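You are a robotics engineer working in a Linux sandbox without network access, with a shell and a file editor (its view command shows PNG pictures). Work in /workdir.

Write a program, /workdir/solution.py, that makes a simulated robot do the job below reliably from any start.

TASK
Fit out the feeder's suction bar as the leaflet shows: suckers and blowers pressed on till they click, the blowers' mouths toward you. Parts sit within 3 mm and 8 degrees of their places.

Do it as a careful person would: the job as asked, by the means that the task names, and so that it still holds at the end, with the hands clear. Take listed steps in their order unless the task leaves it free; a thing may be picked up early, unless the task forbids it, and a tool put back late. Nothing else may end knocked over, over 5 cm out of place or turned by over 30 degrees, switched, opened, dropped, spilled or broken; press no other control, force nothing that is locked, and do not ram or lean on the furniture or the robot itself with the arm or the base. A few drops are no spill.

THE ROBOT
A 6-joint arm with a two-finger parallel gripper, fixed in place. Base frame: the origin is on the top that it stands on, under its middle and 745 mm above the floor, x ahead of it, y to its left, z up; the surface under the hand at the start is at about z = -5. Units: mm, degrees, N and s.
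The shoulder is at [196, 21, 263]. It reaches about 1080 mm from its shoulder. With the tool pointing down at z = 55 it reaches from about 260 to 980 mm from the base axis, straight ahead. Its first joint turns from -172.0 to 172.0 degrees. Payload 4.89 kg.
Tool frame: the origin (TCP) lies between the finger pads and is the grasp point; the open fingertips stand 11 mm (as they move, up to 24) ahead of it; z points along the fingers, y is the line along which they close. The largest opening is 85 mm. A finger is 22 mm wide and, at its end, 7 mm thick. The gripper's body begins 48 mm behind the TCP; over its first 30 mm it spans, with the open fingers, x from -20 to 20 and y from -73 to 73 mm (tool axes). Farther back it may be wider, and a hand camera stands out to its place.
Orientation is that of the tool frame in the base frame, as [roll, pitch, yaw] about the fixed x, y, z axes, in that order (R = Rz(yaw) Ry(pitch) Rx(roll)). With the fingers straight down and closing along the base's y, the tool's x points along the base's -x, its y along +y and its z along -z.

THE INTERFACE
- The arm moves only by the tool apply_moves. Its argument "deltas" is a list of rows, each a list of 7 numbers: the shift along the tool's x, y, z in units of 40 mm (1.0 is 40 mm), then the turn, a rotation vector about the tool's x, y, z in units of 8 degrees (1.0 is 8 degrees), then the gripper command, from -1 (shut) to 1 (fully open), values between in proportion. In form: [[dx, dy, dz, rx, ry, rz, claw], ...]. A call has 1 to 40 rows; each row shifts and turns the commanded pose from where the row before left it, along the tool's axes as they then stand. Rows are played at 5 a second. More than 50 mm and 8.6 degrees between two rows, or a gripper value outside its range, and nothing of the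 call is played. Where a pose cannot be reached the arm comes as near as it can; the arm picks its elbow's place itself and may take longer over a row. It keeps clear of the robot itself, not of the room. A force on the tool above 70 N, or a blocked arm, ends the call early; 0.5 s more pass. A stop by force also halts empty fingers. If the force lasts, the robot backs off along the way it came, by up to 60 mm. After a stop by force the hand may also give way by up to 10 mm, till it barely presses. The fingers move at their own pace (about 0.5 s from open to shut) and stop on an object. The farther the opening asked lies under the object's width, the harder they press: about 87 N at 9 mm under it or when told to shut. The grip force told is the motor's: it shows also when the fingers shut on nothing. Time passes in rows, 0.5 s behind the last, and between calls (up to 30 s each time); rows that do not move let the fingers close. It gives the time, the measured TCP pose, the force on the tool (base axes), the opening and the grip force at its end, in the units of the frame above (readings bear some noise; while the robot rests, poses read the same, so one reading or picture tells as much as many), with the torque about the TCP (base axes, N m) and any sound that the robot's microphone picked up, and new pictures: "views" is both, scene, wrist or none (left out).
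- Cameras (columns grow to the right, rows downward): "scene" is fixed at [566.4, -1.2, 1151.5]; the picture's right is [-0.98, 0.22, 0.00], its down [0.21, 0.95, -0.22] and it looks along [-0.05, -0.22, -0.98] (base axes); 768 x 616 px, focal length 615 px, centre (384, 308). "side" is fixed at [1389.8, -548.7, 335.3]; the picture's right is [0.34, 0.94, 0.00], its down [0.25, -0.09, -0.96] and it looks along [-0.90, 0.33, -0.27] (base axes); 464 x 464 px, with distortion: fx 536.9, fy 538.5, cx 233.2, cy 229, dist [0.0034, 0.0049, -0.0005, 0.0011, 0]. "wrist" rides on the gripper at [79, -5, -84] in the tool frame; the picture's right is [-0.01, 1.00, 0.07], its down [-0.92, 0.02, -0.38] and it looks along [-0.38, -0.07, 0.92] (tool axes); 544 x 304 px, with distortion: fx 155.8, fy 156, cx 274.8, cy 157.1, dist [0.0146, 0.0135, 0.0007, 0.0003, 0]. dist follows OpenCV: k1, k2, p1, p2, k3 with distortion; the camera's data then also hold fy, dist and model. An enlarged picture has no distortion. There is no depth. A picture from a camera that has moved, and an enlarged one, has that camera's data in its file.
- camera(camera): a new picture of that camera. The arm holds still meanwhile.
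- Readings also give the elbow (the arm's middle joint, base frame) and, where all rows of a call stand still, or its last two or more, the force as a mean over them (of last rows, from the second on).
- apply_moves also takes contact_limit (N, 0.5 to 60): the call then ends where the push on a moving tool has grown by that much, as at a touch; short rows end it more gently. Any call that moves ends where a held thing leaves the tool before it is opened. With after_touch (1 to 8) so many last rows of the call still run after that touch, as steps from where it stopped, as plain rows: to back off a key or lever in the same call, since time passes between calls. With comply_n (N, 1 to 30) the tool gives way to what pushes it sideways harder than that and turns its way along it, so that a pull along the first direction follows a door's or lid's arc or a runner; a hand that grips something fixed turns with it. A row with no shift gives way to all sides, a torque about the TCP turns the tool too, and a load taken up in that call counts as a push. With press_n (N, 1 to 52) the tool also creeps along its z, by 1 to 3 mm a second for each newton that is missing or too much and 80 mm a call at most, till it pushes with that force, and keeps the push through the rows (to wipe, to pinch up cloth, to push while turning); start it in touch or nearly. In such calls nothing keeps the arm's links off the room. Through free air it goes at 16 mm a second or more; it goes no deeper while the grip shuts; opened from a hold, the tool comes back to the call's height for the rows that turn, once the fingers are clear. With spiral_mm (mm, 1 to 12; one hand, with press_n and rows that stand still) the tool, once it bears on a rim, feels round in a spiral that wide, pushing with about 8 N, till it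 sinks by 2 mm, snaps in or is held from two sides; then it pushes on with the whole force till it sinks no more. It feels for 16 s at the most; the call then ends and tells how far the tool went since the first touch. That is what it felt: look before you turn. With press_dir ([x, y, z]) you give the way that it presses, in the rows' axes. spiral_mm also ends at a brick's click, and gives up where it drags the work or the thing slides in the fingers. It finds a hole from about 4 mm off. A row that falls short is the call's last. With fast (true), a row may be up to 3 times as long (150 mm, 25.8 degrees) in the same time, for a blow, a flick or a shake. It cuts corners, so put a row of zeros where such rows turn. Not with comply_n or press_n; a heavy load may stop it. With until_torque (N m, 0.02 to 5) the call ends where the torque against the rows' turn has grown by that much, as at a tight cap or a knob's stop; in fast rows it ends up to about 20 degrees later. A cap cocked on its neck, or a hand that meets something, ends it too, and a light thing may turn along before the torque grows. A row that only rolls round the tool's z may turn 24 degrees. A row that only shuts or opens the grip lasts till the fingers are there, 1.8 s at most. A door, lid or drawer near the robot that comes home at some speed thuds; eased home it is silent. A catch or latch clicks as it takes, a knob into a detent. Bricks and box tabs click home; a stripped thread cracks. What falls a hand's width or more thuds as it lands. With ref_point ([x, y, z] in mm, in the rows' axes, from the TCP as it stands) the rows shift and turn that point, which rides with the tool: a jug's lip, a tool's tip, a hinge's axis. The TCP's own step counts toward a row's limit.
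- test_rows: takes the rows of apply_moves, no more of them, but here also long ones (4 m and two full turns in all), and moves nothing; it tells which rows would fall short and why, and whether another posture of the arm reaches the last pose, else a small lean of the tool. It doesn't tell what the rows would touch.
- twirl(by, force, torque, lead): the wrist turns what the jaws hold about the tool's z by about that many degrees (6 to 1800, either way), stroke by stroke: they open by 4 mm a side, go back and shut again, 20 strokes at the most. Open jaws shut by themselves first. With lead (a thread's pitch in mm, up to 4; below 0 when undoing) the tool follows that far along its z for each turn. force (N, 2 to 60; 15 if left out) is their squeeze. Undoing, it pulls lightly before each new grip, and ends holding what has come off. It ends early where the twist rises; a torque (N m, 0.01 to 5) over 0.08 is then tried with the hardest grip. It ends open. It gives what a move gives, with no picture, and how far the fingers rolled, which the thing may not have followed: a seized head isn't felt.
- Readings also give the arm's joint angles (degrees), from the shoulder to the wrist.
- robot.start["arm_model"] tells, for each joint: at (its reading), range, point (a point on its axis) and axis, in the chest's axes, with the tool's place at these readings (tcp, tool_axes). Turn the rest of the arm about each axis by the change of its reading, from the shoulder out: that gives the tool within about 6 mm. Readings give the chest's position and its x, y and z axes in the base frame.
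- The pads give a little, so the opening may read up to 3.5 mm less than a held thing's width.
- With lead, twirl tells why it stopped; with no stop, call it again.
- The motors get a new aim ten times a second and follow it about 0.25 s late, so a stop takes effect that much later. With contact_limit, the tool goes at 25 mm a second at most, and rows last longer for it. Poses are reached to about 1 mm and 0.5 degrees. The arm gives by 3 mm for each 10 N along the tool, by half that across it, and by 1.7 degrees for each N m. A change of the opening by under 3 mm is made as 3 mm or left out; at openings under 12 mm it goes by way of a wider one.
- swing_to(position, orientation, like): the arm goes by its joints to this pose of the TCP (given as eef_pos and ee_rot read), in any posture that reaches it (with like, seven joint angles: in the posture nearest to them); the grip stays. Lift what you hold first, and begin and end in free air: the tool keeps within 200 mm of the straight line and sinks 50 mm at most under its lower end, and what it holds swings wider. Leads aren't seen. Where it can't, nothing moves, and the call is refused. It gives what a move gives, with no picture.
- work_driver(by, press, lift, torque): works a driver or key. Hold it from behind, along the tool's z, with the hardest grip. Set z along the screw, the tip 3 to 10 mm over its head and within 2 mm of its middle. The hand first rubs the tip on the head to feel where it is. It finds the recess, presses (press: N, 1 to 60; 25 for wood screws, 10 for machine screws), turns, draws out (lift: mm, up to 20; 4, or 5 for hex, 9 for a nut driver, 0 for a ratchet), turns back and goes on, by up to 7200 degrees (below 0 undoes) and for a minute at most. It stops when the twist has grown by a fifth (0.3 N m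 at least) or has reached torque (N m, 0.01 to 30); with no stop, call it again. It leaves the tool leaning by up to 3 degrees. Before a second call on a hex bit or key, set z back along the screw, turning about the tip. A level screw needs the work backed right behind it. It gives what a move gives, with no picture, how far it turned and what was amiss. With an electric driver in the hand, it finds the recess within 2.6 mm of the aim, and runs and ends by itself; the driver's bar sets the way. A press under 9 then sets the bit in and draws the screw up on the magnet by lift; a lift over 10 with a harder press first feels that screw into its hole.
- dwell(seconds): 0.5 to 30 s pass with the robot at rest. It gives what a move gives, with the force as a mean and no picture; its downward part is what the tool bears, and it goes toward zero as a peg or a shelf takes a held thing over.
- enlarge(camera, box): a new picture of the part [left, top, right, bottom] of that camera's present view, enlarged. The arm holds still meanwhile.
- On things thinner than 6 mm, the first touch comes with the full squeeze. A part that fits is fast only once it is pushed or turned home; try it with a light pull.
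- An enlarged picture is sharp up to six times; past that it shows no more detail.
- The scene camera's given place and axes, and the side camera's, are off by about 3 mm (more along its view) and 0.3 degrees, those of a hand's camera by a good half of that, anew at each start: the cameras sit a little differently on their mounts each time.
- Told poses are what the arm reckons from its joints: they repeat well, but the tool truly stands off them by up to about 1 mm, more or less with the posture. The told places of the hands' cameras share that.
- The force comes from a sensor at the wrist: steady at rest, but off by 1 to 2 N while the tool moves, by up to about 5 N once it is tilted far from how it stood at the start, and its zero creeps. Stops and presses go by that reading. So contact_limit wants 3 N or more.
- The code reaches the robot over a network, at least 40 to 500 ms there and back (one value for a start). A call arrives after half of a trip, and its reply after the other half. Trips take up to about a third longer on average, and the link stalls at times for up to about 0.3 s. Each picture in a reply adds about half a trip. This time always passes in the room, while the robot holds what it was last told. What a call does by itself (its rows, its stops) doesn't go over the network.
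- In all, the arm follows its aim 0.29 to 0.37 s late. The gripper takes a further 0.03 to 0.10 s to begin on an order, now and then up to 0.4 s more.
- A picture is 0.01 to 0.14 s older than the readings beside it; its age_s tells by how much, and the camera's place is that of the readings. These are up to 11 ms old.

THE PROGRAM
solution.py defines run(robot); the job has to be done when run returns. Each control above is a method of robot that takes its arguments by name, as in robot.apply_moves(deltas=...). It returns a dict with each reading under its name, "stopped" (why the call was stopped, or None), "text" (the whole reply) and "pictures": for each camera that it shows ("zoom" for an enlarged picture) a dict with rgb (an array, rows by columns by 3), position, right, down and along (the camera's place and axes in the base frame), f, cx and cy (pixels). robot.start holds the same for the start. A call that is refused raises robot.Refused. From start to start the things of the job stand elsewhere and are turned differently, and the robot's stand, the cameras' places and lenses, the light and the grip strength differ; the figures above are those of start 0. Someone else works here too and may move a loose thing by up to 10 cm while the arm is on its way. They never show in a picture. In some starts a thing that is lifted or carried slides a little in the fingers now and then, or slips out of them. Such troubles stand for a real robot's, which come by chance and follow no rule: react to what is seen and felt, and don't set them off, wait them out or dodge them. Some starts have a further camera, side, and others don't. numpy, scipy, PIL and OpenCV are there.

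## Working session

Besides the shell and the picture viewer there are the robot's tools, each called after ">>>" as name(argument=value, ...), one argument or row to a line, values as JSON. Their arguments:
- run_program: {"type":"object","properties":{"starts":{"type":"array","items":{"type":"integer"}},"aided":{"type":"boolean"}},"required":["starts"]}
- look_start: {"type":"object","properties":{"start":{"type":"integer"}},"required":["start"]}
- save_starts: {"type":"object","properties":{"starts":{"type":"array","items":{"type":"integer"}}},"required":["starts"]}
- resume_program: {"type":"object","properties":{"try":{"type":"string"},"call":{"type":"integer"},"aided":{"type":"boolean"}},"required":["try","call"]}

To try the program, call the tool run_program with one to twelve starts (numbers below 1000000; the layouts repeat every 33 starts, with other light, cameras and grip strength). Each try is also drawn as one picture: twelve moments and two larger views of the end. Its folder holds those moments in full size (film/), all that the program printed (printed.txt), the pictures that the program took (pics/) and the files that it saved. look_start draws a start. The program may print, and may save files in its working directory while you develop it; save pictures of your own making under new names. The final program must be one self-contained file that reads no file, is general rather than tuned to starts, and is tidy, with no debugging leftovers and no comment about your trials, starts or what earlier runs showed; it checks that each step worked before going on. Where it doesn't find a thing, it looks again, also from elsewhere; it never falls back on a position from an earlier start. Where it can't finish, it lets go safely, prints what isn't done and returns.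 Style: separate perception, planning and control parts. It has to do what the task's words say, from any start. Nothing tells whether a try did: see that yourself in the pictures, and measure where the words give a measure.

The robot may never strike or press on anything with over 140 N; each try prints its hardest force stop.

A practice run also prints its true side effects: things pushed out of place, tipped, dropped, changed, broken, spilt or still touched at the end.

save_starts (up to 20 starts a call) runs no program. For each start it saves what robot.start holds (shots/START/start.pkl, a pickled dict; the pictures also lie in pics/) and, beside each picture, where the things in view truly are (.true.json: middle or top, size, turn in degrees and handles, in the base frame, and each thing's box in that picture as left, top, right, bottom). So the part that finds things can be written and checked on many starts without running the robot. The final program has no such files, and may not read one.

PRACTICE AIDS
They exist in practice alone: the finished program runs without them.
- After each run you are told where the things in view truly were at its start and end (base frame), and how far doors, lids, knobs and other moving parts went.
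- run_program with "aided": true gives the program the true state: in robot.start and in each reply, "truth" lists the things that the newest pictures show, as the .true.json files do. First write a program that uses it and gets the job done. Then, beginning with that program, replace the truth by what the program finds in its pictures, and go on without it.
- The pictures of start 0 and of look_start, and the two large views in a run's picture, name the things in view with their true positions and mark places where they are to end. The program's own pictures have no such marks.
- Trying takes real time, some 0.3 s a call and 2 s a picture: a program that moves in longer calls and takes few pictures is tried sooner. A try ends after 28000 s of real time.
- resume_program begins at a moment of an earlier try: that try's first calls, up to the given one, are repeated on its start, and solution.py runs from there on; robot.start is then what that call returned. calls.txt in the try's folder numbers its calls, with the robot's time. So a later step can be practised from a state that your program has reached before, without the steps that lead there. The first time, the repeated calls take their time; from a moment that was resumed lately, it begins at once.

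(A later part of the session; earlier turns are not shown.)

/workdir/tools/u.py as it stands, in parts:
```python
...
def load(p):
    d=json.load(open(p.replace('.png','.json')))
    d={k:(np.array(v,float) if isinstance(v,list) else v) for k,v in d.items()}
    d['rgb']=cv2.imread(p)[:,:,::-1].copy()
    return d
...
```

```bash
cd /workdir && cat src/12_bar.py src/14_arm.py
```

```text
@dataclass(frozen=True)
class Seat:
    """A place on the bar: a stem with its bore, or a hole (height zero)."""
    x: float
    height: float
    radius: float
    bore: float


OUTER_STEMS = (Seat(-125, 35, 6.0, 2.4), Seat(125, 35, 6.0, 2.4))
INNER_STEMS = (Seat(-25, 25, 4.5, 1.8), Seat(25, 25, 4.5, 1.8))
HOLES = (Seat(-75, 0, 0.0, 4.2), Seat(75, 0, 0.0, 4.2))
SEATS = OUTER_STEMS + INNER_STEMS + HOLES
BAR_HALF_LENGTH, BAR_HALF_WIDTH, BAR_HEIGHT = 150.0, 18.0, 46.0
NIPPLE = np.array([162.0, 0.0, -13.0])
ROUGH_BENCH_LEVEL = -5.0


class Bar:
    """The suction bar. Origin: the middle of its top. x points to the hose nipple, and -y is the
    label's side, which faces the leaflet's reader. All parts share the bar's scale."""

    def __init__(self, pose, scale):
        self.pose, self.scale = pose, scale
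        self.frame = scaled(pose, scale)
        self.centre = pose[:3, 3]
        self.bench_level = self.centre[2] - BAR_HEIGHT * scale

    @staticmethod
    @lru_cache
    def contour():
        """The edges of the top face, the holes and the bores of the stems."""
        corners = np.array([[1, 1, 0], [-1, 1, 0], [-1, -1, 0], [1, -1, 0]]) * [BAR_HALF_LENGTH, BAR_HALF_WIDTH, 0]
        edges = [segment(corners[k - 1], corners[k], 8 if k % 2 else 3) for k in range(4)]
        return np.vstack(edges + [circle((seat.x, 0, seat.height), seat.bore, 20) for seat in SEATS])

    @cached_property
    def boxes(self):
        spans = [((-BAR_HALF_LENGTH, -BAR_HALF_WIDTH, -26), (BAR_HALF_LENGTH, BAR_HALF_WIDTH, 0)),
                 (NIPPLE - (12, 8, 8), NIPPLE + (12, 8, 8))]
        for x in (-100, 100):
            spans += [((x - 14, -50, -BAR_HEIGHT), (x + 14, 50, -37)),
                      ((x - 5, -44, -37), (x + 5, 44, -33)),
                      ((x - 12, -26, -37), (x + 12, 26, -8))]
        spans += [((s.x - s.radius, -s.radius, 0), (s.x + s.radius, s.radius, s.height)) for s in SEATS if s.height]
        return [Box(self.pose, *(np.array(span, float) * self.scale)) for span in spans]

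    def seat_top(self, seat):
        return apply(self.frame, (seat.x, 0, seat.height))

    def home(self, kind, seat):
        """The pose of a part that is fitted as the leaflet shows, a mouth toward the label's side."""
        return self.pose @ shift(np.array([seat.x, 0, kind.home_height]) * self.scale) @ turn(Z * -90)


@dataclass(frozen=True)
class Kind:
    """A kind of part: a turned shape about z, with its origin in the face that it is seated on."""
    name: str
    colour: str
    outline: tuple       # (z, radius) from the bottom up
    hollow: tuple        # (z, radius) of the empty space inside
    rims: tuple          # (z, radius) of the circles that show as edges
    grip: tuple          # (z, radius) of the band that the fingers take
    seats: tuple
    home_height: float   # of its origin over the bar's top
    lying_tilt: float    # of its axis when it lies on its side
    clicks: bool = False
    soft: bool = False
    has_mouth: bool = False

    @property
    def reversible(self):
        return not self.clicks


def sleeve_kind(name, colour, radius, bore, length, seats):
    rims = tuple((z, r) for z in (0, length) for r in (radius, bore + 0.4))
    return Kind(name, colour, ((0, radius), (length, radius)), ((0, bore), (length, bore)), rims,
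                (length / 2, radius), seats, 0, 90)


def sucker_kind(name, colour, cup, neck, sleeve):
    socket = sleeve.seats[0].radius + 0.6
    return Kind(name, colour, ((0, neck), (7, neck), (14, cup), (22, cup)),
                ((0, socket), (9, socket), (9.1, 0), (14.9, 0), (15, cup - 1.5), (22, cup - 1.5)),
                ((0, socket), (0, neck), (14, cup), (22, cup), (22, cup - 1.5), (15, 1.9)),
                (18, cup), sleeve.seats, sleeve.outline[-1][0], np.degrees(np.arctan2(14, cup - neck)),
                clicks=True, soft=True)


BRASS_SLEEVE = sleeve_kind("long brass sleeve", "brass", 11, 6.6, 26, OUTER_STEMS)
STEEL_SLEEVE = sleeve_kind("short steel sleeve", "steel", 9, 5.1, 16, INNER_STEMS)
BLACK_SUCKER = sucker_kind("big black sucker", "black", 18, 10.5, BRASS_SLEEVE)
BLUE_SUCKER = sucker_kind("small blue sucker", "blue", 14, 9, STEEL_SLEEVE)
BLOWER = Kind("red blower", "red", ((-14, 3.6), (-0.01, 3.6), (0, 8), (34, 8)), ((-14, 0), (34, 0)),
              ((-14, 3), (0, 8), (34, 8)), (8, 8), HOLES, 0, 90, clicks=True, has_mouth=True)
LEAFLET_ORDER = (BRASS_SLEEVE, STEEL_SLEEVE, BLACK_SUCKER, BLUE_SUCKER, BLOWER)

# The blower's fan-shaped mouth points along its x; on the bench the fan props it up a little.
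MOUTH_X, MOUTH_HALF_WIDTH, MOUTH_Z, MOUTH_LIFT = (6.3, 24.0), (5.0, 11.0), (25.0, 32.0), 7.0
MOUTH_CORNERS = np.array([[(x, side * w, MOUTH_Z[k]) for side, k in ((1, 0), (1, 1), (-1, 1), (-1, 0))]
                          for x, w in zip(MOUTH_X, MOUTH_HALF_WIDTH)])


def is_inside(kind, points, skin):
    """Whether points in a part's own axes lie deeper than skin in its material."""
    x, y, z = np.moveaxis(points, -1, 0)
    radius = np.hypot(x, y)
    outer = np.minimum(*(np.interp(z + dz, *zip(*kind.outline), left=0, right=0) for dz in (-skin, skin)))
    inner = np.maximum(*(np.interp(z + dz, *zip(*kind.hollow)) for dz in (-skin, skin)))
    inside = (radius < outer - skin) & (radius >= inner)
    if kind.has_mouth:
        inside |= ((x > 0) & (x < MOUTH_X[1] - skin) & (z > MOUTH_Z[0] + skin) & (z < MOUTH_Z[1] - skin)
                   & (np.abs(y) < np.interp(x, MOUTH_X, MOUTH_HALF_WIDTH) - skin))
    return inside


@lru_cache
def creases(kind):
    """All sharp edges of a part, as a contour."""
    edges = [circle((0, 0, z), r, int(4 * r) + 4) for z, r in kind.rims]
    if kind.has_mouth:
        root, tip = MOUTH_CORNERS
        edges += [segment(a, tip[k], 1.5) for k in range(4) for a in (root[k], tip[k - 1])]
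    return np.vstack(edges)


def visible_contour(kind, eye):
    """The edges and outlines of a part that are seen from a point in its own axes."""
    edges = [creases(kind)]
    for (z0, r0), (z1, r1) in zip(kind.outline, kind.outline[1:]):
        grazing = (r0 + (r1 - r0) / (z1 - z0) * (eye[2] - z0)) / max(np.hypot(*eye[:2]), 1e-6)
        if z1 - z0 > 1 and abs(grazing) < 1:
            for a in np.arctan2(eye[1], eye[0]) + np.arccos(grazing) * np.array([-1, 1]):
                out = np.array([np.cos(a), np.sin(a), 0])
                edges.append(segment(out * r0 + Z * z0, out * r1 + Z * z1, 1.5))
    contour = np.vstack(edges)
    sight = contour[:, None, :3] + unit(eye - contour[:, None, :3]) * np.geomspace(0.7, 45, 24)[:, None]
    return contour[~is_inside(kind, sight, 0.15).any(1)]


@lru_cache
def convex_pieces(kind):
    """Point sets whose hulls together make up a part."""
    rings = [circle((0, 0, z), r, 20)[:, :3] for z, r in kind.outline]
    pieces = [np.vstack(pair) for pair in zip(rings, rings[1:])]
    return pieces + [MOUTH_CORNERS.reshape(-1, 3)] * kind.has_mouth


@lru_cache
def resting_poses(kind):
    """The ways in which a part can rest on a level top, its grip band over the origin."""
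    turns = [turn(Y * kind.lying_tilt)]
    if kind.has_mouth:
        turns = [turns[0] @ turn(Z * side * (90 + MOUTH_LIFT)) for side in (1, -1)]
    else:
        turns.insert(0, np.eye(4))
    if not kind.reversible:
        turns.append(turn(Y * 180))
    centred = [rotation @ shift(-Z * kind.grip[0]) for rotation in turns]
    return [shift(-Z * apply(pose, np.vstack(convex_pieces(kind)))[:, 2].min()) @ pose for pose in centred]


class Part:
    """A part of some kind at a pose."""

    def __init__(self, kind, pose, scale):
        self.kind, self.pose, self.scale = kind, pose, scale
        self.frame = scaled(pose, scale)
        self.axis = pose[:3, 2]
        self.grip_point = apply(self.frame, Z * kind.grip[0])
        self.middle = apply(self.frame, Z * kind.outline[-1][0] / 2)
        self.width = 2 * kind.grip[1] * scale

    @classmethod
    def resting(cls, kind, rest, spot, yaw, scale):
        return cls(kind, scaled(scaled(shift(spot) @ turn(Z * yaw), scale) @ rest, 1 / scale), scale)

    def at(self, pose):
        return Part(self.kind, pose, self.scale)

    @property
    def tilt(self):
        return angle_between(self.axis, Z)

    @cached_property
    def points(self):
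        return apply(self.frame, np.vstack(convex_pieces(self.kind)))

    def contour_from(self, eye):
        return visible_contour(self.kind, apply(inverse(self.pose), eye) / self.scale)

    def mouth_distance(self, points):
        x, y, z = np.moveaxis(apply(inverse(self.pose), points) / self.scale, -1, 0)
        excess = np.stack([np.maximum(MOUTH_X[0] - x, x - MOUTH_X[1]), np.maximum(MOUTH_Z[0] - z, z - MOUTH_Z[1]),
                           np.abs(y) - np.interp(x, MOUTH_X, MOUTH_HALF_WIDTH)], -1)
        return self.scale * signed_length(excess)

    def distance(self, points):
        local = apply(inverse(self.pose), points) / self.scale
        radius, z = np.hypot(local[..., 0], local[..., 1]), local[..., 2]
        nearest = self.mouth_distance(points) if self.kind.has_mouth else np.inf
        for (z0, r0), (z1, r1) in zip(self.kind.outline, self.kind.outline[1:]):
            excess = np.stack([radius - max(r0, r1), np.maximum(z0 - z, z - z1)], -1)
            nearest = np.minimum(nearest, self.scale * signed_length(excess))
        return nearest

    def hides(self, eye, points):
        way = unit(points - eye)
        reach = np.minimum(way @ (self.middle - eye), np.linalg.norm(points - eye, axis=-1) - 12)
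        return np.any([self.distance(eye + way * (reach + d)[..., None]) < 1 for d in (-12, -6, 0, 6, 11)], 0)


FULL_OPENING, FINGER_HALF_WIDTH, FINGER_REACH = 85.0, 11.0, 24.0
STAND_PLATE = Box(np.eye(4), (-122, -222, 55), (154, 130, 102))
STAND = (STAND_PLATE, Box(np.eye(4), (-122, -122, -20), (122, 122, 55)),
         Capsule((-80, -170, 100), (-80, -170, 1200), 40), Capsule((60, 0, 150), (60, 0, 280), 75))


@lru_cache
def finger_boxes(opening):
    """The pads, their backings and the linkage behind them, in tool axes."""
    inner = opening / 2
    tip = np.interp(opening, (30, 50, 70, FULL_OPENING), (FINGER_REACH, 21.7, 17, 11))
    spans = [(FINGER_HALF_WIDTH, inner, inner + 7, tip, tip - 38), (8, inner, inner + 13, tip - 3, tip - 38),
             (19.5, inner, inner + 15, tip - 37, tip - 78), (14, inner, inner + 31, tip - 42, tip - 60),
             (14, inner, inner + 42, tip - 60, tip - 78), (20, 0, 61 + 0.3 * inner, tip - 76, -100)]
    return [Box(np.eye(4), (-x, side * y0, z0), (x, side * y1, z1))
            for x, y0, y1, z0, z1 in spans for side in (1, -1)]


class Hand:
    """The gripper's shape, with the camera on one side and a housing on the other."""

    def __init__(self, camera_pose):
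        self.camera_pose = camera_pose
        self.eye = camera_pose[:3, 3]
        camera = self.eye - 16 * camera_pose[:3, 2]
        housing = Box(np.eye(4), (-57, -18, -73), (-20, 18, -120)).surface(12)
        self._rigid = np.vstack([np.c_[housing, np.zeros(len(housing))], [[*camera, 24]],
                                 Capsule(camera, (35, 0, -125), 12).balls(),
                                 Capsule((0, 0, -120), (0, 0, -200), 43).balls()])
        self._balls = {}

    def balls(self, opening):
        """Rows of centre and radius that cover the hand, in tool axes."""
        opening = round(opening)
        if opening not in self._balls:
            skin = np.vstack([box.surface(5 if k < 4 else 11) for k, box in enumerate(finger_boxes(opening))])
            self._balls[opening] = np.vstack([np.c_[skin, np.zeros(len(skin))], self._rigid])
        return self._balls[opening]

    @staticmethod
    def blockers(pose, opening):
        return [Box(pose @ box.pose, -box.half - 1, box.half + 1) for box in finger_boxes(round(opening))]


class Kinematics:
    """The six-joint arm, elbow up, with its lengths taken from the robot's own arm model."""
    MOVING = [0, 1, 3, 4, 5, 6]

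    def __init__(self, start):
        model = start["arm_model"]
        point, across = np.array(model["point"], float), np.array(model["axis"][1])
        self.root = point[0] + start["chest position"]
        self.upper, self.fore = (np.linalg.norm(np.cross(point[k + 1] - point[k], across)) for k in (2, 3))
        self.shoulder_side, self.fore_side, self.wrist_side = ((point[k] - point[0]) @ across for k in (1, 4, 5))
        to_tool, tool_axis = model["tcp"] - point[5], np.array(model["axis"][6])
        self.hand = to_tool @ tool_axis
        self.wrist = np.linalg.norm(np.cross(to_tool, tool_axis))
        self.limits = np.array(model["range"], float)[self.MOVING] + [4, -4]
        self.limits[2, 0] = 14       # keep away from the stretched elbow
        self.limits[4] = 22, 158     # and from the stretched wrist

    def _chain(self, joints):
        """The arm plane's normal, elbow and forearm's end in that plane, and the tool's pose."""
        swing, shoulder, elbow, nod, sway, roll = joints
        plane = shift(self.root) @ turn(Z * swing)
        at_elbow = plane @ turn(Y * shoulder) @ shift(Z * self.upper)
        at_wrist = at_elbow @ turn(Y * elbow) @ shift(Z * self.fore)
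        tool = (at_wrist @ turn(Y * -nod) @ shift((self.wrist, self.wrist_side, 0)) @ turn(X * (90 - sway))
                @ turn(Y * 180) @ turn(Z * roll) @ shift(Z * self.hand))
        return plane[:3, 1], at_elbow[:3, 3], at_wrist[:3, 3], tool

    def pose(self, joints):
        return self._chain(joints)[3]

    def links(self, joints):
        """Shoulder, upper arm, forearm and the three wrist housings."""
        side, elbow, wrist, tool = self._chain(joints)
        corner, head = wrist + side * self.wrist_side, apply(tool, -Z * self.hand)
        return [Capsule(self.root, self.root + side * (self.shoulder_side + 20), 66),
                Capsule(self.root + side * self.shoulder_side, elbow + side * self.shoulder_side, 58),
                Capsule(elbow + side * self.fore_side, wrist + side * self.fore_side, 48),
                Capsule(wrist - side * 25, corner, 46),
                Capsule(corner + unit(corner - head) * 30, head, 46),
                Capsule(head - tool[:3, 2] * 30, head + tool[:3, 2] * 40, 46)]

    def joints(self, pose):
        """The joint angles that reach a pose, or None."""
        x_axis, z_axis = pose[:3, 0], pose[:3, 2]
        head = pose[:3, 3] - z_axis * self.hand - self.root
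        radius = np.hypot(*head[:2])
        if radius < self.wrist_side + 40:
            return None
        swing = np.arctan2(head[1], head[0]) - np.arcsin(self.wrist_side / radius)
        out, side = np.array([np.cos(swing), np.sin(swing), 0]), np.array([-np.sin(swing), np.cos(swing), 0])
        pitch = np.arctan2(-z_axis @ out, -z_axis[2])
        link = out * np.cos(pitch) - Z * np.sin(pitch)
        wrist = head - link * self.wrist
        u, v = wrist @ out, wrist[2]
        bend = (u * u + v * v - self.upper ** 2 - self.fore ** 2) / (2 * self.upper * self.fore)
        if abs(bend) > 1:
            return None
        elbow = np.arccos(bend)
        shoulder = np.arctan2(u, v) - np.arctan2(self.fore * np.sin(elbow), self.upper + self.fore * bend)
        joints = np.degrees([swing, shoulder, elbow, shoulder + elbow - pitch,
                             np.arccos(np.clip(z_axis @ side, -1, 1)),
                             np.arctan2(pose[:3, 1] @ link, -x_axis @ link)])
        return joints if np.all((joints > self.limits[:, 0]) & (joints < self.limits[:, 1])) else None

    def within_reach(self, position, nearest, farthest):
        """The position moved straight toward or away from the first joint into a range of distances."""
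        out = (position - self.root) * (1, 1, 0)
        return position - out + unit(out) * np.clip(np.linalg.norm(out), nearest, farthest)
```

```bash
cd /workdir && cat src/20_view.py tools/ld.py tools/u.py tools/mont.py dev/lib0.py
```

```text
# ======================================================================================
# Perception
# ======================================================================================


class View:
    """One picture with its camera; offset corrects the camera's place, in its own axes."""

    def __init__(self, picture, offset=(0.0, 0.0, 0.0), blockers=()):
        self.rgb = np.asarray(picture["rgb"])
        self.size = np.array(self.rgb.shape[1::-1])
        self.axes = np.column_stack([picture["right"], picture["down"], picture["along"]])
        self.eye = np.asarray(picture["position"], float) + self.axes @ offset
        self.focal = np.array([picture["f"], picture.get("fy", picture["f"])], float)
        self.centre = np.array([picture["cx"], picture["cy"]]) - 0.5
        self.dist = picture.get("dist")
        self.blockers = list(blockers)

    def project(self, points):
        local = (np.asarray(points, float) - self.eye) @ self.axes
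        flat = np.clip(local[..., :2] / np.maximum(local[..., 2:], 1e-3), -50, 50)
        if self.dist is not None:
            k1, k2, p1, p2, k3 = self.dist
            x, y = flat[..., 0], flat[..., 1]
            r2 = np.minimum(x * x + y * y, 1.3 * np.sum((self.size / 2 / self.focal) ** 2))
            gain = 1 + r2 * (k1 + r2 * (k2 + r2 * k3))
            flat = np.stack([x * gain + 2 * p1 * x * y + p2 * (r2 + 2 * x * x),
                             y * gain + 2 * p2 * x * y + p1 * (r2 + 2 * y * y)], -1)
        return flat * self.focal + self.centre

    def on_level(self, pixels, z):
        """Where the rays through these pixels meet the level plane at height z."""
        flat = (np.asarray(pixels, float) - self.centre) / self.focal
        if self.dist is not None:
            flat = cv2.undistortPoints(flat.reshape(-1, 1, 2), np.eye(3),
                                       np.asarray(self.dist, float)).reshape(flat.shape)
        rays = flat @ self.axes[:, :2].T + self.axes[:, 2]
        return self.eye + rays * (z - self.eye[2]) / np.minimum(rays[..., 2:], -1e-3)

    def pixels_per_mm(self, point):
        return self.focal[0] / max((point - self.eye) @ self.axes[:, 2], 1.0)

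    def shows(self, points, border=2):
        pixels = self.project(points)
        shown = np.all((pixels > border) & (pixels < self.size - 1 - border), -1)
        for box in self.blockers:
            shown &= ~box.hides(self.eye, points)
        return shown

    def trace(self, pose, contour):
        """Pixels and unit normals of a contour that stands at a pose."""
        pixels = self.project(apply(pose, contour[:, :3]))
        along = unit(self.project(apply(pose, contour[:, :3] + 0.1 * contour[:, 3:])) - pixels)
        return pixels, np.c_[-along[:, 1], along[:, 0]]

    @cached_property
    def tone(self):
        """Logarithmic colours, in which an edge's contrast does not depend on the light."""
        return cv2.GaussianBlur(np.log(self.rgb.astype(np.float32) + 40), (0, 0), 0.8)

    @cached_property
    def gradients(self):
        gx, gy = (cv2.Scharr(self.tone, cv2.CV_32F, *order, scale=1 / 32) for order in ((1, 0), (0, 1)))
        return (gx * gx).sum(2), (gx * gy).sum(2), (gy * gy).sum(2)

    @cached_property
    def grain(self):
        """Typical gradient where there is no edge."""
        xx, _, yy = self.gradients
        return max(float(np.sqrt(np.median(xx + yy))), 0.003)

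    @cached_property
    def edge_field(self):
        """Edge direction as cosine and sine of twice its angle, fading to zero on plain ground."""
        xx, xy, yy = self.gradients
        return np.dstack([xx - yy, 2 * xy]) / (xx + yy + (4 * self.grain) ** 2)[..., None]


def sample(image, pixels):
    """Bilinear values of an image at an array of pixels."""
    flat = np.asarray(pixels, np.float32).reshape(-1, 2)
    rows = np.pad(flat, ((0, -len(flat) % 1024), (0, 0))).reshape(-1, 1024, 2)
    values = cv2.remap(image, rows, None, cv2.INTER_LINEAR, borderMode=cv2.BORDER_REPLICATE)
    return values.reshape(-1, *image.shape[2:])[:len(flat)].reshape(pixels.shape[:-1] + image.shape[2:])


def best_shift(view, pose, contour, shifts, blur):
    """The shift of a pose that lays its contour best on edges of the same direction, and its score."""
    _, normals = view.trace(pose, contour)
    wanted = np.c_[normals[:, 0] ** 2 - normals[:, 1] ** 2, 2 * normals[:, 0] * normals[:, 1]]
    field = cv2.GaussianBlur(view.edge_field, (0, 0), max(blur * view.pixels_per_mm(pose[:3, 3]), 0.5))
    pixels = view.project(apply(pose, contour[:, :3]) + shifts[:, None])
    scores = (sample(field, pixels) * wanted).sum(2).mean(1)
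    return shifts[scores.argmax()], scores.max()


def lattice(*axes):
    """All sums of steps along some directions, each given as (direction, reach, step)."""
    runs = [np.arange(-(reach // step), reach // step + 1)[:, None] * step * direction
            for direction, reach, step in axes]
    return np.array([sum(steps) for steps in itertools.product(*runs)])


def find_edges(view, pixels, normals, reach):
    """Distance along each normal to the likeliest edge, and a weight for that edge's clearness."""
    count = int(np.ceil(reach)) + 2
    offsets = np.arange(-count, count + 1)
    tones = sample(view.tone, pixels[:, None] + offsets[:, None] * normals[:, None])
    slope = np.linalg.norm(tones[:, 2:] - tones[:, :-2], axis=2) / 2
    before, middle, after = slope[:, :-2], slope[:, 1:-1], slope[:, 2:]
    clear = middle ** 2 / (middle ** 2 + (4 * view.grain) ** 2)
    merit = clear * np.sqrt(middle) * np.exp(-(offsets[2:-2] / reach) ** 2)
    merit *= (middle >= before) & (middle > after)
    pick = np.arange(len(pixels)), merit.argmax(1)
    bend = np.maximum(2 * middle[pick] - before[pick] - after[pick], 1e-9)
    found = offsets[2:-2][pick[1]] + np.clip((after[pick] - before[pick]) / (2 * bend), -0.5, 0.5)
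    return found, clear[pick] * (merit[pick] > 0)


def fit_contours(views, contour_in, pose_in, spreads, reaches):
    """Fit parameters so that contours lie on the edges in some views.

    pose_in(parameters, view) places the model, contour_in(pose, view) gives what is visible of it.
    The parameters start at zero and are expected within their spreads. Edges are sought within
    each of the reaches in turn. Returns the parameters and the share of contour found on an edge.
    """
    spreads = np.asarray(spreads, float)
    parameters, support = np.zeros(len(spreads)), 0.0
    for reach in reaches:
        matches = []
        for view in views:
            pose = pose_in(parameters, view)
            contour = contour_in(pose, view)
            if len(contour) >= 12:
                density = view.pixels_per_mm(apply(pose, contour[:, :3].mean(0)))
                pixels, normals = view.trace(pose, contour)
                found, weights = find_edges(view, pixels, normals, max(reach * density, 2.0))
                matches.append((view, contour[:, :3], pixels + found[:, None] * normals,
                                normals / density, weights))
        if not matches:
            return parameters, 0.0

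        def misses(values):
            return np.concatenate([((view.project(apply(pose_in(values, view), points)) - goals) * across).sum(1)
                                   for view, points, goals, across, _ in matches])

        weights = np.concatenate([match[-1] for match in matches])
        parameters = least_squares(lambda values: np.r_[misses(values) * weights, 0.2 * values / spreads],
                                   parameters, loss="cauchy", f_scale=max(reach / 4, 0.3 / density),
                                   x_scale=spreads, max_nfev=12).x
        support = np.mean(weights * (np.abs(misses(parameters)) < max(0.35, 0.8 / density)))
    return parameters, support


import glob,sys,time,pickle
sys.path.insert(0,'/workdir/tools')
from u import load,rect
from mont import mont
for _f in sorted(glob.glob('/workdir/src/*.py')): exec(compile(open(_f).read(),_f,'exec'))
np.set_printoptions(precision=2,suppress=True,linewidth=170)
def draw(view,pts,up=2,col=(0,255,0),im=None,gain=1.0):
    if im is None: im=cv2.resize(np.clip(view.rgb[:,:,::-1]*gain,0,255).astype(np.uint8),None,fx=up,fy=up,interpolation=cv2.INTER_CUBIC)
    for u,v in (view.project(pts)+.5)*up-.5:
        if 0<=u<im.shape[1]-1 and 0<=v<im.shape[0]-1: im[int(round(v)),int(round(u))]=col
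    return im
import json, cv2, numpy as np
np.set_printoptions(precision=2,suppress=True,linewidth=160)
def load(p):
    d=json.load(open(p.replace('.png','.json')))
    d={k:(np.array(v,float) if isinstance(v,list) else v) for k,v in d.items()}
    d['rgb']=cv2.imread(p)[:,:,::-1].copy()
    return d
def ray(c,u,v):
    d=c['right']*(u-c['cx'])/c['f']+c['down']*(v-c['cy'])/c.get('fy',c['f'])+c['along']
    return c['position'],d/np.linalg.norm(d)
def tri(rays):
    A=np.zeros((3,3));b=np.zeros(3)
    for o,d in rays:
        M=np.eye(3)-np.outer(d,d);A+=M;b+=M@o
    return np.linalg.solve(A,b)
def plane(c,u,v,z):
    o,d=ray(c,u,v);return o+d*(z-o[2])/d[2]
def proj(c,X):
    R=np.c_[c['right'],c['down'],c['along']]
    d=(X-c['position'])@R
    return np.stack([c['cx']-.5+c['f']*d[...,0]/d[...,2],c['cy']-.5+c['f']*d[...,1]/d[...,2]],-1)
def rect(c,o,ex,ey,xr,yr,ppm,grid=5,gain=1):
    xs=np.arange(xr[0],xr[1],1/ppm);ys=np.arange(yr[1],yr[0],-1/ppm)
    X=np.array(o)+xs[None,:,None]*np.array(ex)+ys[:,None,None]*np.array(ey)
    uv=proj(c,X).astype(np.float32)
    im=cv2.remap(np.ascontiguousarray(c['rgb'][:,:,::-1]),uv,None,cv2.INTER_CUBIC)
    im=np.clip(im*float(gain),0,255).astype(np.uint8)
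    ov=im.copy()
    for x in range(int(np.ceil(xr[0]/grid))*grid,int(xr[1]),grid):
        u=int(round((x-xr[0])*ppm));cv2.line(ov,(u,0),(u,9999),(0,255,255),1)
    for y in range(int(np.ceil(yr[0]/grid))*grid,int(yr[1]),grid):
        v=int(round((yr[1]-y)*ppm));cv2.line(ov,(0,v),(9999,v),(0,255,255),1)
    im=cv2.addWeighted(im,.8,ov,.2,0)
    for x in range(int(np.ceil(xr[0]/grid))*grid,int(xr[1]),grid): cv2.putText(im,str(x),(int((x-xr[0])*ppm)+1,10),0,.35,(255,255,255))
    for y in range(int(np.ceil(yr[0]/grid))*grid,int(yr[1]),grid): cv2.putText(im,str(y),(0,int((yr[1]-y)*ppm)-1),0,.35,(255,255,255))
    return im
import sys, cv2, numpy as np
def mont(ims, cols, w=None, labels=None):
    if w: ims=[cv2.resize(i,(w,int(i.shape[0]*w/i.shape[1])),interpolation=cv2.INTER_AREA if w<i.shape[1] else cv2.INTER_CUBIC) for i in ims]
    H=max(i.shape[0] for i in ims); W=max(i.shape[1] for i in ims)
    rows=(len(ims)+cols-1)//cols
    out=np.zeros((rows*H,cols*W,3),np.uint8)
    for k,i in enumerate(ims):
        if i.ndim==2: i=cv2.cvtColor(i,cv2.COLOR_GRAY2BGR)
        out[k//cols*H:k//cols*H+i.shape[0],k%cols*W:k%cols*W+i.shape[1]]=i
        if labels: cv2.putText(out,str(labels[k]),(k%cols*W+3,k//cols*H+14),0,0.5,(0,255,255),1)
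    return out
if __name__=='__main__':
    out,cols,w=sys.argv[1],int(sys.argv[2]),int(sys.argv[3])
    fs=sys.argv[4:]
    cv2.imwrite(out,mont([cv2.imread(f) for f in fs],cols,w or None,['/'.join(f.split('/')[-3::2])[-28:-4] for f in fs]))
import numpy as np, cv2, pickle
from scipy.spatial.transform import Rotation as Rot
np.set_printoptions(precision=2,suppress=True,linewidth=160)
def down(yaw,lean=0):
    """tool x at azimuth yaw; lean>0 tips the fingers toward tool +x (camera on upper side)"""
    c,s=np.cos(np.radians(yaw)),np.sin(np.radians(yaw))
    R=np.array([[c,s,0],[s,-c,0],[0,0,-1.]]).T
    return R@Rot.from_rotvec([0,np.radians(lean),0]).as_matrix()
class A:
    def __init__(s,robot):
        s.r=robot; s.upd(robot.start); s.g=s.last['opening']; s.sync()
    def upd(s,r):
        s.last=r; s.p=np.array(r['eef_pos']); s.R=Rot.from_euler('xyz',r['ee_rot'],degrees=True).as_matrix()
    def sync(s): s.cp,s.cR=s.p.copy(),s.R.copy()
    def go(s,p=None,R=None,g=None,step=40,rest=0,tag='',full=False,**kw):
        p=s.cp if p is None else np.array(p,float); R=s.cR if R is None else R
        if g is not None: s.g=g
        claw=float(np.clip(s.g/42.5-1,-1,1))
        rv=Rot.from_matrix(s.cR.T@R).as_rotvec()
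        n=int(max(1,np.ceil(np.linalg.norm(p-s.cp)/step),np.ceil(np.degrees(np.linalg.norm(rv))/8)))
        rows=[];Rc=s.cR
        for i in range(n):
            rows.append([*(Rc.T@(p-s.cp)/n/40),*(np.degrees(rv)/n/8),claw]); Rc=Rc@Rot.from_rotvec(rv/n).as_matrix()
        rows+=[[0]*6+[claw]]*rest
        r=s.r.apply_moves(deltas=[[float(x) for x in q] for q in rows],**kw)
        s.upd(r); s.cp,s.cR=p.copy(),R.copy()
        extra=[l for l in r['text'].split('\n') if l.split(':')[0] not in('t','eef_pos','ee_rot','wrist_force','moment','opening','gripper_force','joint angles','elbow','chest position','chest axes','mean force') and not l.startswith('joints allow') and l!=r['stopped']]
        print(tag,'t',r['t'],'p',s.p,'err',s.p-p,np.degrees(Rot.from_matrix(R.T@s.R).as_rotvec()),'F',r['wrist_force'],'M',r['moment'],'op',r['opening'],r['gripper_force'],(r['stopped'] or '')[:70],extra)
        if full: print({k:v for k,v in r.items() if k not in('pictures','truth','text')})
        if r['stopped'] or 'press_n' in kw or 'comply_n' in kw: s.sync()
        return r
    def zoom(s,cam,P,rad,c=None):
        c=c or s.r.start['pictures'][cam]
        if cam=='wrist':
            st=s.r.start; R0=Rot.from_euler('xyz',st['ee_rot'],degrees=True).as_matrix()
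            P=R0@(s.R.T@(np.array(P)-s.p))+st['eef_pos']
        d=np.array(P)-c['position']; z=d@c['along']
        u,v=c['cx']+c['f']*(d@c['right'])/z,c['cy']+c['f']*(d@c['down'])/z
        h=c['f']*rad/z; w=h*c['rgb'].shape[1]/c['rgb'].shape[0]
        try:
            return s.r.enlarge(camera=cam,box=[float(u-w),float(v-h),float(u+w),float(v+h)])
        except s.r.Refused as e: print('refused',e)
def truth(r,*names):
    for t in r.get('truth',[]):
        if any(n in t['name'] for n in names): print('   ',t)
```

View /workdir/start0/pics/000_scene.png

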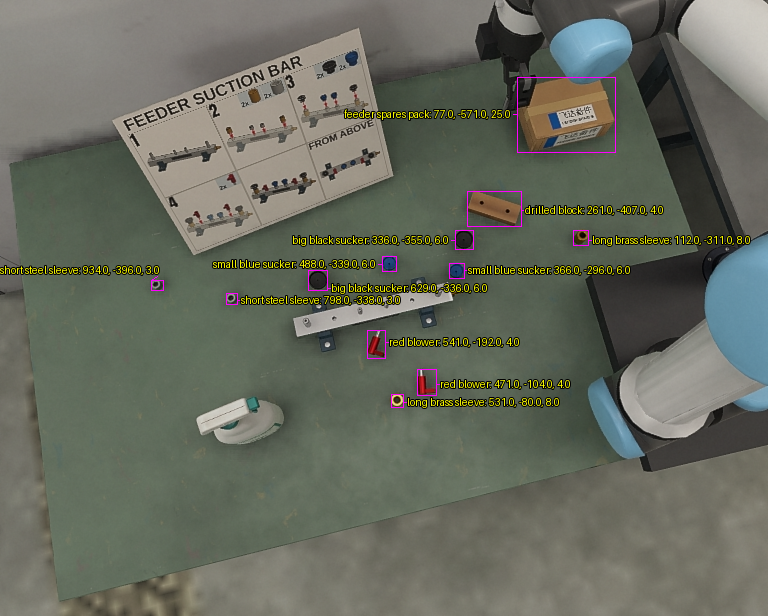

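```bash
cd /workdir && ls runs/*/ runs/005_start0/pics | head -120; cat shots/0/pics/*scene*.true.json | head -80; cat runs/005_start0/printed.txt | tail -60
```

```text
runs/002_start0/:
calls.txt
film
film.png
pics
printed.txt
solution.py

runs/003_start0/:
calls.txt
film
film.png
pics
printed.txt
solution.py

runs/004_start0/:
calls.txt
film
film.png
pics
printed.txt
solution.py

runs/005_start0/:
calls.txt
film
film.png
pics
printed.txt
solution.py

runs/005_start0/pics:
000_scene.json
000_scene.png
000_side.json
000_side.png
000_wrist.json
000_wrist.png
005_zoom.json
005_zoom.png
007_zoom.json
007_zoom.png
009_zoom.json
009_zoom.png
014_zoom.json
014_zoom.png
015_zoom.json
015_zoom.png
017_zoom.json
017_zoom.png
020_zoom.json
020_zoom.png
023_zoom.json
023_zoom.png
024_zoom.json
024_zoom.png
027_zoom.json
027_zoom.png
029_zoom.json
029_zoom.png
035_zoom.json
035_zoom.png
038_zoom.json
038_zoom.png
041_zoom.json
041_zoom.png
061_zoom.json
061_zoom.png
063_zoom.json
063_zoom.png
066_zoom.json
066_zoom.png
069_zoom.json
069_zoom.png
{"time_s": 0.0, "things": [{"name": "long brass sleeve", "centre": [531.0, -80.0, 8.0], "size": [22.0, 22.0, 26.0], "yaw": -132.0, "tilt": 0, "foot_top_z": [-5.0, 21.0], "box": [391, 394, 403, 407]}, {"name": "short steel sleeve", "centre": [798.0, -338.0, 3.0], "size": [18.0, 18.0, 16.0], "yaw": -162.0, "tilt": 0, "foot_top_z": [-5.0, 11.0], "box": [226, 293, 237, 304]}, {"name": "long brass sleeve", "centre": [112.0, -311.0, 8.0], "size": [22.0, 22.0, 26.0], "yaw": 65.0, "tilt": 0, "foot_top_z": [-5.0, 21.0], "box": [573, 230, 588, 245]}, {"name": "short steel sleeve", "centre": [934.0, -396.0, 3.0], "size": [18.0, 18.0, 16.0], "yaw": -165.0, "tilt": 0, "foot_top_z": [-5.0, 11.0], "box": [151, 280, 163, 290]}, {"name": "big black sucker",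 "centre": [629.0, -336.0, 6.0], "size": [35.0, 35.0, 22.0], "yaw": -65.0, "tilt": 0, "foot_top_z": [-5.0, 17.0], "box": [308, 270, 327, 290]}, {"name": "small blue sucker", "centre": [488.0, -339.0, 6.0], "size": [28.0, 28.0, 22.0], "yaw": 119.0, "tilt": 0, "foot_top_z": [-5.0, 17.0], "box": [382, 256, 396, 271]}, {"name": "red blower", "centre": [541.0, -192.0, 4.0], "size": [22.0, 32.0, 47.0], "yaw": -31.0, "tilt": 90, "foot_top_z": [-9.0, 17.0], "box": [367, 330, 385, 358]}, {"name": "big black sucker", "centre": [336.0, -355.0, 6.0], "size": [35.0, 35.0, 22.0], "yaw": 108.0, "tilt": 0, "foot_top_z": [-5.0, 17.0], "box": [455, 230, 473, 249]}, {"name": "small blue sucker", "centre": [366.0, -296.0, 6.0], "size": [28.0, 28.0, 22.0], "yaw": -114.0, "tilt": 0, "foot_top_z": [-5.0, 17.0], "box": [449, 263, 464, 278]}, {"name": "red blower", "centre": [471.0, -104.0, 4.0], "size": [22.0, 32.0, 47.0], "yaw": -9.0, "tilt": 90, "foot_top_z": [-9.0, 17.0], "box": [417, 369, 436, 395]}, {"name": "drilled block", "centre": [261.0, -407.0, 4.0], "size": [98.0, 39.0, 18.0], "yaw": 148.0, "tilt": 0, "foot_top_z": [-5.0, 13.0], "box": [467, 191, 521, 226]}, {"name": "feeder spares pack", "centre": [77.0, -571.0, 25.0], "size": [161.0, 116.0, 60.0], "yaw": -179.0, "tilt": 0, "foot_top_z": [-5.0, 55.0], "box": [517, 77, 615, 152]}]} t 2.6 p [ 471.1 -202.9  303. ] err [0.1 1.1 0. ] [ 0.1  0.  -0. ] F [0.0, 0.1, 0.0] M [-0.01, 0.0, 0.01] op 85.2 0.0  []
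 t 5.8 p [ 471.  -103.6  140.4] err [0.  0.4 0.4] [ 0.2 -0.1  0. ] F [0.0, -0.6, 0.6] M [0.07, -0.01, 0.02] op 25.1 0.1  []
 t 6.8 p [ 476.9 -114.9   75.1] err [-0.27 -0.    0.1 ] [ 0.2 -0.  -0.1] F [-0.1, -0.1, 0.7] M [0.0, -0.01, 0.03] op 25.1 0.0  []
 t 8.0 p [523.9 -76.8  60.2] err [ 0.18 -0.09  0.2 ] [ 0.3 -0.2 -0.1] F [-0.4, -0.3, 0.2] M [0.04, -0.08, 0.01] op 25.1 0.1  []
 t 9.5 p [ 430.4 -153.1   60.3] err [-0.22 -0.01  0.3 ] [ 0.   0.1 -0.1] F [0.6, 0.0, 0.0] M [0.0, 0.1, 0.01] op 25.1 0.2  []
 t 11.1 p [479.5 -99.3 102.5] err [-0.12  0.12  0.72] [ 0.2  0.1 -0. ] F [0.1, -0.8, 1.0] M [0.17, 0.01, 0.02] op 25.1 0.1  []
 t 12.1 p [481.8 -84.2  47.9] err [-0.17  0.4   0.13] [ 0.2 -0.  -0. ] F [0.3, -0.6, 1.5] M [0.19, 0.01, 0.03] op 25.1 0.0  []
down t 14.4 p [479.1 -99.7  22.2] err [-0.52 -0.28  0.42] [ 0.1  0.1 -0. ] F [0.6, -0.4, 1.8] M [0.21, 0.04, 0.01] op 25.1 0.1  []
grip t 16.0 p [479.2 -99.7  22.3] err [-0.42 -0.28  0.52] [ 0.1  0.1 -0. ] F [0.7, -0.2, 1.9] M [0.15, 0.07, 0.0] op 15.5 50.5  []
 t 17.2 p [479.  -99.7 122. ] err [-0.62 -0.28  0.22] [0.15 0.1  0.09] F [0.3, -0.2, 0.7] M [0.12, 0.01, 0.01] op 15.5 51.3  []
      {'name': 'red blower', 'centre': [471.0, -104.0, 104.0], 'size': [22.0, 32.0, 47.0], 'yaw': -9.0, 'tilt': 90, 'foot_top_z': [91.0, 117.0]}
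 t 20.5 p [ 461.6 -270.9  136.5] err [-0.65 -0.35  0.03] [-0.31 -0.1  -0.05] F [0.7, 0.9, -0.2] M [-0.14, 0.07, 0.03] op 15.5 50.8  []
[-65.3, 35.4, 0.0, 98.2, 78.5, 61.0, 18.5]
 t 21.7 p [ 461.8 -270.9   78.7] err [-0.45 -0.35  0.23] [-0.21 -0.1  -0.05] F [1.1, 0.6, 0.0] M [-0.1, 0.1, 0.1] op 15.5 50.9  []
      {'name': 'red blower', 'centre': [457.0, -252.0, 73.0], 'size': [22.0, 32.0, 47.0], 'yaw': -92.0, 'tilt': 0, 'foot_top_z': [50.0, 97.0]}
insert t 24.6 p [ 461.7 -270.3   62.3] err [-0.55  0.25  5.83] [-0.2  0.   0. ] F [1.0, 0.9, 1.3] M [-0.08, 0.07, 0.06] op 15.5 51.0 stopped in row 11: the force on the tool changed by as much as was ask []
      {'name': 'red blower', 'centre': [457.0, -252.0, 57.0], 'size': [22.0, 32.0, 47.0], 'yaw': -92.0, 'tilt': 0, 'foot_top_z': [33.0, 81.0]}
 t 26.1 p [ 461.7 -270.3   62.2] err [ 0.   0.  -0.1] [ 0.09  0.   -0.05] F [1.2, 1.0, 0.2] M [-0.14, 0.09, 0.1] op 24.5 0.1  []
      {'name': 'red blower', 'centre': [457.0, -252.0, 57.0], 'size': [22.0, 32.0, 47.0], 'yaw': -92.0, 'tilt': 0, 'foot_top_z': [33.0, 81.0]}
 t 27.8 p [ 455.4 -308.8   85.1] err [-0.2  -0.01  0.3 ] [0. 0. 0.] F [0.8, 1.2, -0.2] M [-0.1, 0.08, 0.02] op 24.5 0.1  []
 t 28.8 p [ 456.4 -308.8  145. ] err [ 0.8  -0.01  0.2 ] [-0.  -0.2 -0. ] F [0.6, 0.4, -0.1] M [-0.08, 0.04, 0.01] op 24.5 0.1  []
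 t 32.2 p [ 465.2 -251.9  151.2] err [0.  0.  0.4] [ 0.3  0.1 -0.3] F [-0.3, -0.1, 0.4] M [0.01, -0.06, 0.01] op 24.5 0.0  []
 t 33.0 p [ 465.6 -252.2  115.6] err [ 0.4 -0.3 -0.2] [ 0.2  0.2 -0.2] F [-0.1, -0.1, 0.3] M [-0.01, -0.02, 0.03] op 24.5 0.0  []
      {'name': 'red blower', 'centre': [457.0, -252.0, 57.0], 'size': [22.0, 32.0, 47.0], 'yaw': -92.0, 'tilt': 0, 'foot_top_z': [33.0, 81.0]}
down t 35.7 p [ 465.1 -251.5   81.5] err [-0.1  0.4 -0.3] [ 0.2  0.2 -0.2] F [0.1, 0.2, 0.5] M [-0.02, 0.0, 0.01] op 24.5 0.2  []
grip t 37.1 p [ 465.2 -251.4   81.6] err [ 0.   0.5 -0.2] [ 0.2  0.1 -0.2] F [0.2, 0.2, 0.9] M [0.0, -0.01, 0.01] op 15.5 48.5  []
      {'name': 'red blower', 'centre': [457.0, -251.0, 57.0], 'size': [22.0, 32.0, 47.0], 'yaw': -95.0, 'tilt': 0, 'foot_top_z': [33.0, 81.0]}
twist t 39.9 p [ 465.  -251.7   81.4] err [-0.2  0.2 -0.4] [ 0.2 -0.1  0. ] F [-2.5, 0.7, 1.2] M [-0.01, 0.18, 0.02] op 15.5 48.8  []
      {'name': 'red blower', 'centre': [464.0, -244.0, 57.0], 'size': [22.0, 32.0, 47.0], 'yaw': -174.0, 'tilt': 1, 'foot_top_z': [33.0, 81.0]}
step t 41.2 p [ 465.1 -251.7   81.4] err [-0.1  0.2  0.6] [ 0.3 -0.1  0. ] F [-2.7, 1.0, 1.3] M [-0.06, 0.11, 0.01] op 15.5 48.8  []
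step t 42.5 p [ 464.9 -251.6   81.4] err [-0.3  0.3  1.6] [ 0.1 -0.1  0. ] F [-1.3, 1.1, 3.3] M [-0.06, 0.06, 0.01] op 15.5 48.6  []
step t 43.8 p [ 464.7 -251.6   80.8] err [-0.5  0.3  2. ] [ 0.1 -0.1  0. ] F [-1.8, 1.5, 5.8] M [-0.03, 0.07, 0.01] op 15.5 48.0  []
step t 45.0 p [ 464.9 -251.7   79.8] err [-0.3  0.2  2. ] [ 0.3 -0.  -0. ] F [-3.8, 1.9, 7.0] M [0.02, 0.17, 0.01] op 15.5 48.2  []
step t 46.2 p [ 464.8 -251.7   79.6] err [-0.4  0.2  2.8] [ 0.1 -0.1  0. ] F [-2.2, 1.8, 8.3] M [0.0, 0.1, 0.01] op 15.5 48.1  []
step t 47.5 p [ 465.1 -251.7   78.8] err [-0.1  0.2  3. ] [ 0.3 -0.  -0. ] F [-4.1, 2.3, 9.6] M [0.07, 0.21, 0.01] op 15.5 48.1  []
step t 48.7 p [ 464.9 -251.6   78.6] err [-0.3  0.3  3.8] [ 0.1 -0.1  0. ] F [-2.8, 2.1, 10.9] M [0.05, 0.1, 0.01] op 15.5 48.4  []
step t 49.9 p [ 464.8 -251.5   77.7] err [-0.4  0.4  3.9] [ 0.1 -0.1  0. ] F [-2.5, 1.5, 10.8] M [0.13, 0.08, 0.02] op 15.5 48.7  []
step t 51.1 p [ 465.1 -251.8   76.1] err [-0.1  0.1  3.3] [ 0.3 -0.  -0. ] F [-4.7, 2.1, 10.6] M [0.09, 0.16, 0.02] op 15.5 48.7  ['heard: snap']
step t 52.4 p [ 464.9 -251.7   75.9] err [-0.3  0.2  4.1] [ 0.1 -0.1  0. ] F [-2.9, 2.0, 10.5] M [0.08, 0.11, 0.02] op 15.5 48.4  []
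step t 53.6 p [ 464.9 -251.8   75.1] err [-0.3  0.1  4.3] [ 0.1 -0.  -0. ] F [-3.2, 2.2, 11.2] M [0.09, 0.08, 0.02] op 15.5 48.9  []
step t 54.8 p [ 464.9 -251.8   75.1] err [-0.3  0.1  5.3] [ 0.1 -0.  -0. ] F [-3.4, 2.7, 13.4] M [0.1, 0.1, 0.02] op 15.5 49.2  []
step t 56.0 p [ 464.9 -251.9   75.1] err [-0.3  0.   6.3] [ 0.1 -0.  -0. ] F [-3.9, 2.7, 16.4] M [0.19, 0.1, 0.02] op 15.5 48.8  []
step t 57.3 p [ 464.9 -251.9   75.1] err [-0.3  0.   7.3] [ 0.1  0.1 -0. ] F [-4.5, 3.4, 18.9] M [0.18, 0.12, 0.01] op 15.5 48.4  []
pull t 58.5 p [ 464.8 -251.7   75.1] err [-0.4  0.2 -3. ] [-0.  -0.1 -0.1] F [-0.1, 0.1, -2.8] M [-0.04, -0.06, 0.0] op 15.5 48.2  []
pull t 59.7 p [ 465.  -251.8   75.1] err [-0.2  0.1  0. ] [ 0.3 -0.  -0.1] F [-3.5, 1.6, 0.4] M [0.04, 0.09, 0.01] op 15.5 48.7  []
      {'name': 'red blower', 'centre': [464.0, -244.0, 50.0], 'size': [22.0, 32.0, 47.0], 'yaw': -174.0, 'tilt': 1, 'foot_top_z': [27.0, 74.0]}
twist t 61.0 p [ 465.  -251.8   75.1] err [-0.2  0.1  0. ] [ 0.3  0.  -0. ] F [-0.4, 0.6, 0.2] M [-0.04, -0.02, 0.01] op 15.5 48.4  []
      {'name': 'red blower', 'centre': [463.0, -244.0, 51.0], 'size': [22.0, 32.0, 47.0], 'yaw': -171.0, 'tilt': 1, 'foot_top_z': [27.0, 74.0]}
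twist t 62.5 p [ 465.  -251.8   75.1] err [-0.2  0.1  0. ] [ 0.3 -0.  -0.1] F [0.2, 0.2, 0.2] M [-0.01, 0.02, 0.01] op 15.5 49.0  []
      {'name': 'red blower', 'centre': [463.0, -244.0, 51.0], 'size': [22.0, 32.0, 47.0], 'yaw': -165.0, 'tilt': 1, 'foot_top_z': [27.0, 74.0]}
 t 63.6 p [ 465.  -251.7   75.1] err [-0.2  0.2  0. ] [ 0.3 -0.  -0.1] F [0.2, 0.3, 0.3] M [-0.05, 0.04, 0.01] op 23.9 0.0  []
 t 64.6 p [ 465.5 -251.8  131.2] err [0.3 0.1 0.4] [ 0.2 -0.  -0.1] F [-0.2, -0.1, -0.5] M [0.01, -0.03, -0.02] op 23.9 0.0  []
      {'name': 'red blower', 'centre': [463.0, -244.0, 51.0], 'size': [22.0, 32.0, 47.0], 'yaw': -165.0, 'tilt': 1, 'foot_top_z': [27.0, 74.0]}
```

```bash
cd /workdir && ls shots/1/pics; python3 tools/mont.py /tmp/m1.png 4 480 $(for i in 1 2 3 4 5 6 7 8 9 10 11 12; do ls shots/$i/pics/*scene.png; done); python3 - <<'E'
import pickle
s=pickle.load(open('/workdir/shots/1/start.pkl','rb'))
print({k:v for k,v in s.items() if k not in('pictures','truth')})
for c,p in s['pictures'].items(): print(c,{k:v for k,v in p.items() if k!='rgb'})
E
```

```text
000_scene.json
000_scene.png
000_scene.true.json
000_side.json
000_side.png
000_side.true.json
000_wrist.json
000_wrist.png
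000_wrist.true.json
{'stopped': None, 'text': 't: 0.0\neef_pos: [328.6, 303.6, 341.9]\nee_rot: [-180.0, 0.0, 179.9]\nwrist_force: [0.0, 0.0, 0.0]\nmoment: [0.0, 0.0, 0.0]\nopening: 85.3\ngripper_force: 0.0\njoint angles: [29.2, -13.4, 0.0, 117.1, 103.7, 90.0, 29.3]\nelbow: [-28.9, -42.2, 676.9]\nchest position: [-0.0, 0.1, 263.0]\nchest axes: [[1.0, -0.0004, 0.0], [0.0004, 1.0, 0.0], [0.0, 0.0, 1.0]]', 't': 0.0, 'eef_pos': [328.6, 303.6, 341.9], 'ee_rot': [-180.0, 0.0, 179.9], 'wrist_force': [0.0, 0.0, 0.0], 'moment': [0.0, 0.0, 0.0], 'opening': 85.3, 'gripper_force': 0.0, 'joint angles': [29.2, -13.4, 0.0, 117.1, 103.7, 90.0, 29.3], 'elbow': [-28.9, -42.2, 676.9], 'chest position': [-0.0, 0.1, 263.0], 'chest axes': [[1.0, -0.0004, 0.0], [0.0004, 1.0, 0.0], [0.0, 0.0, 1.0]], 'arm_model': {'at': [29.24, -13.37, 0.0, 117.05, 103.69, 90.02, 29.26], 'range': [[-170.0, 170.0], [-95.0, 112.0], [0.0, 0.0], [2.0, 164.0], [-66.0, 273.0], [-170.0, 170.0], [-175.0, 175.0]], 'point': [[60.0, 0.0, 0.0], [-7.4, 120.4, 0.0], [-7.4, 120.4, 0.0], [-29.2, -41.9, 413.5], [303.2, 144.1, 320.8], [241.1, 255.0, 320.8], [328.4, 303.8, 220.8]], 'axis': [[0.0, 0.0, 1.0], [-0.4885, 0.8726, 0.0], [0.0, 0.0, 0.0], [-0.4885, 0.8726, 0.0], [0.4885, -0.8726, 0.0], [-0.8726, -0.4885, -0.0002], [0.0004, -0.0003, -1.0]], 'slides': [False, False, False, False, False, False, False], 'tcp': [328.5, 303.7, 78.8], 'tool_axes': [[-1.0, 0.0004, -0.0004], [0.0004, 1.0, -0.0003], [0.0004, -0.0003, -1.0]]}}
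scene {'position': array([ 389.2,  -17.5, 1511.8]), 'right': array([-0.0201,  0.9998,  0.    ]), 'down': array([ 0.9935,  0.02  , -0.1121]), 'along': array([-0.1121, -0.0023, -0.9937]), 'f': 846.2, 'cx': 384.0, 'cy': 308.0, 'age_s': 0.098}
wrist {'position': array([253.7, 309.3, 427.7]), 'right': array([-0.0517,  0.9986, -0.0034]), 'down': array([0.9298, 0.0494, 0.3647]), 'along': array([ 0.3643,  0.0158, -0.9311]), 'f': 153.5, 'cx': 277.8, 'cy': 152.0, 'fy': 152.9, 'dist': array([0.0277, 0.0104, 0.0008, 0.0004, 0.    ]), 'model': 'radial', 'age_s': 0.037}
side {'position': array([ 469.9, -816.6,  569.2]), 'right': array([0.9933, 0.116 , 0.    ]), 'down': array([ 0.0565, -0.4836, -0.8735]), 'along': array([-0.1013,  0.8676, -0.4869]), 'f': 595.4, 'cx': 227.8, 'cy': 238.2, 'fy': 595.3, 'dist': array([-0.0241,  0.0012, -0.0003,  0.0004,  0.    ]), 'model': 'radial', 'age_s': 0.083}
```

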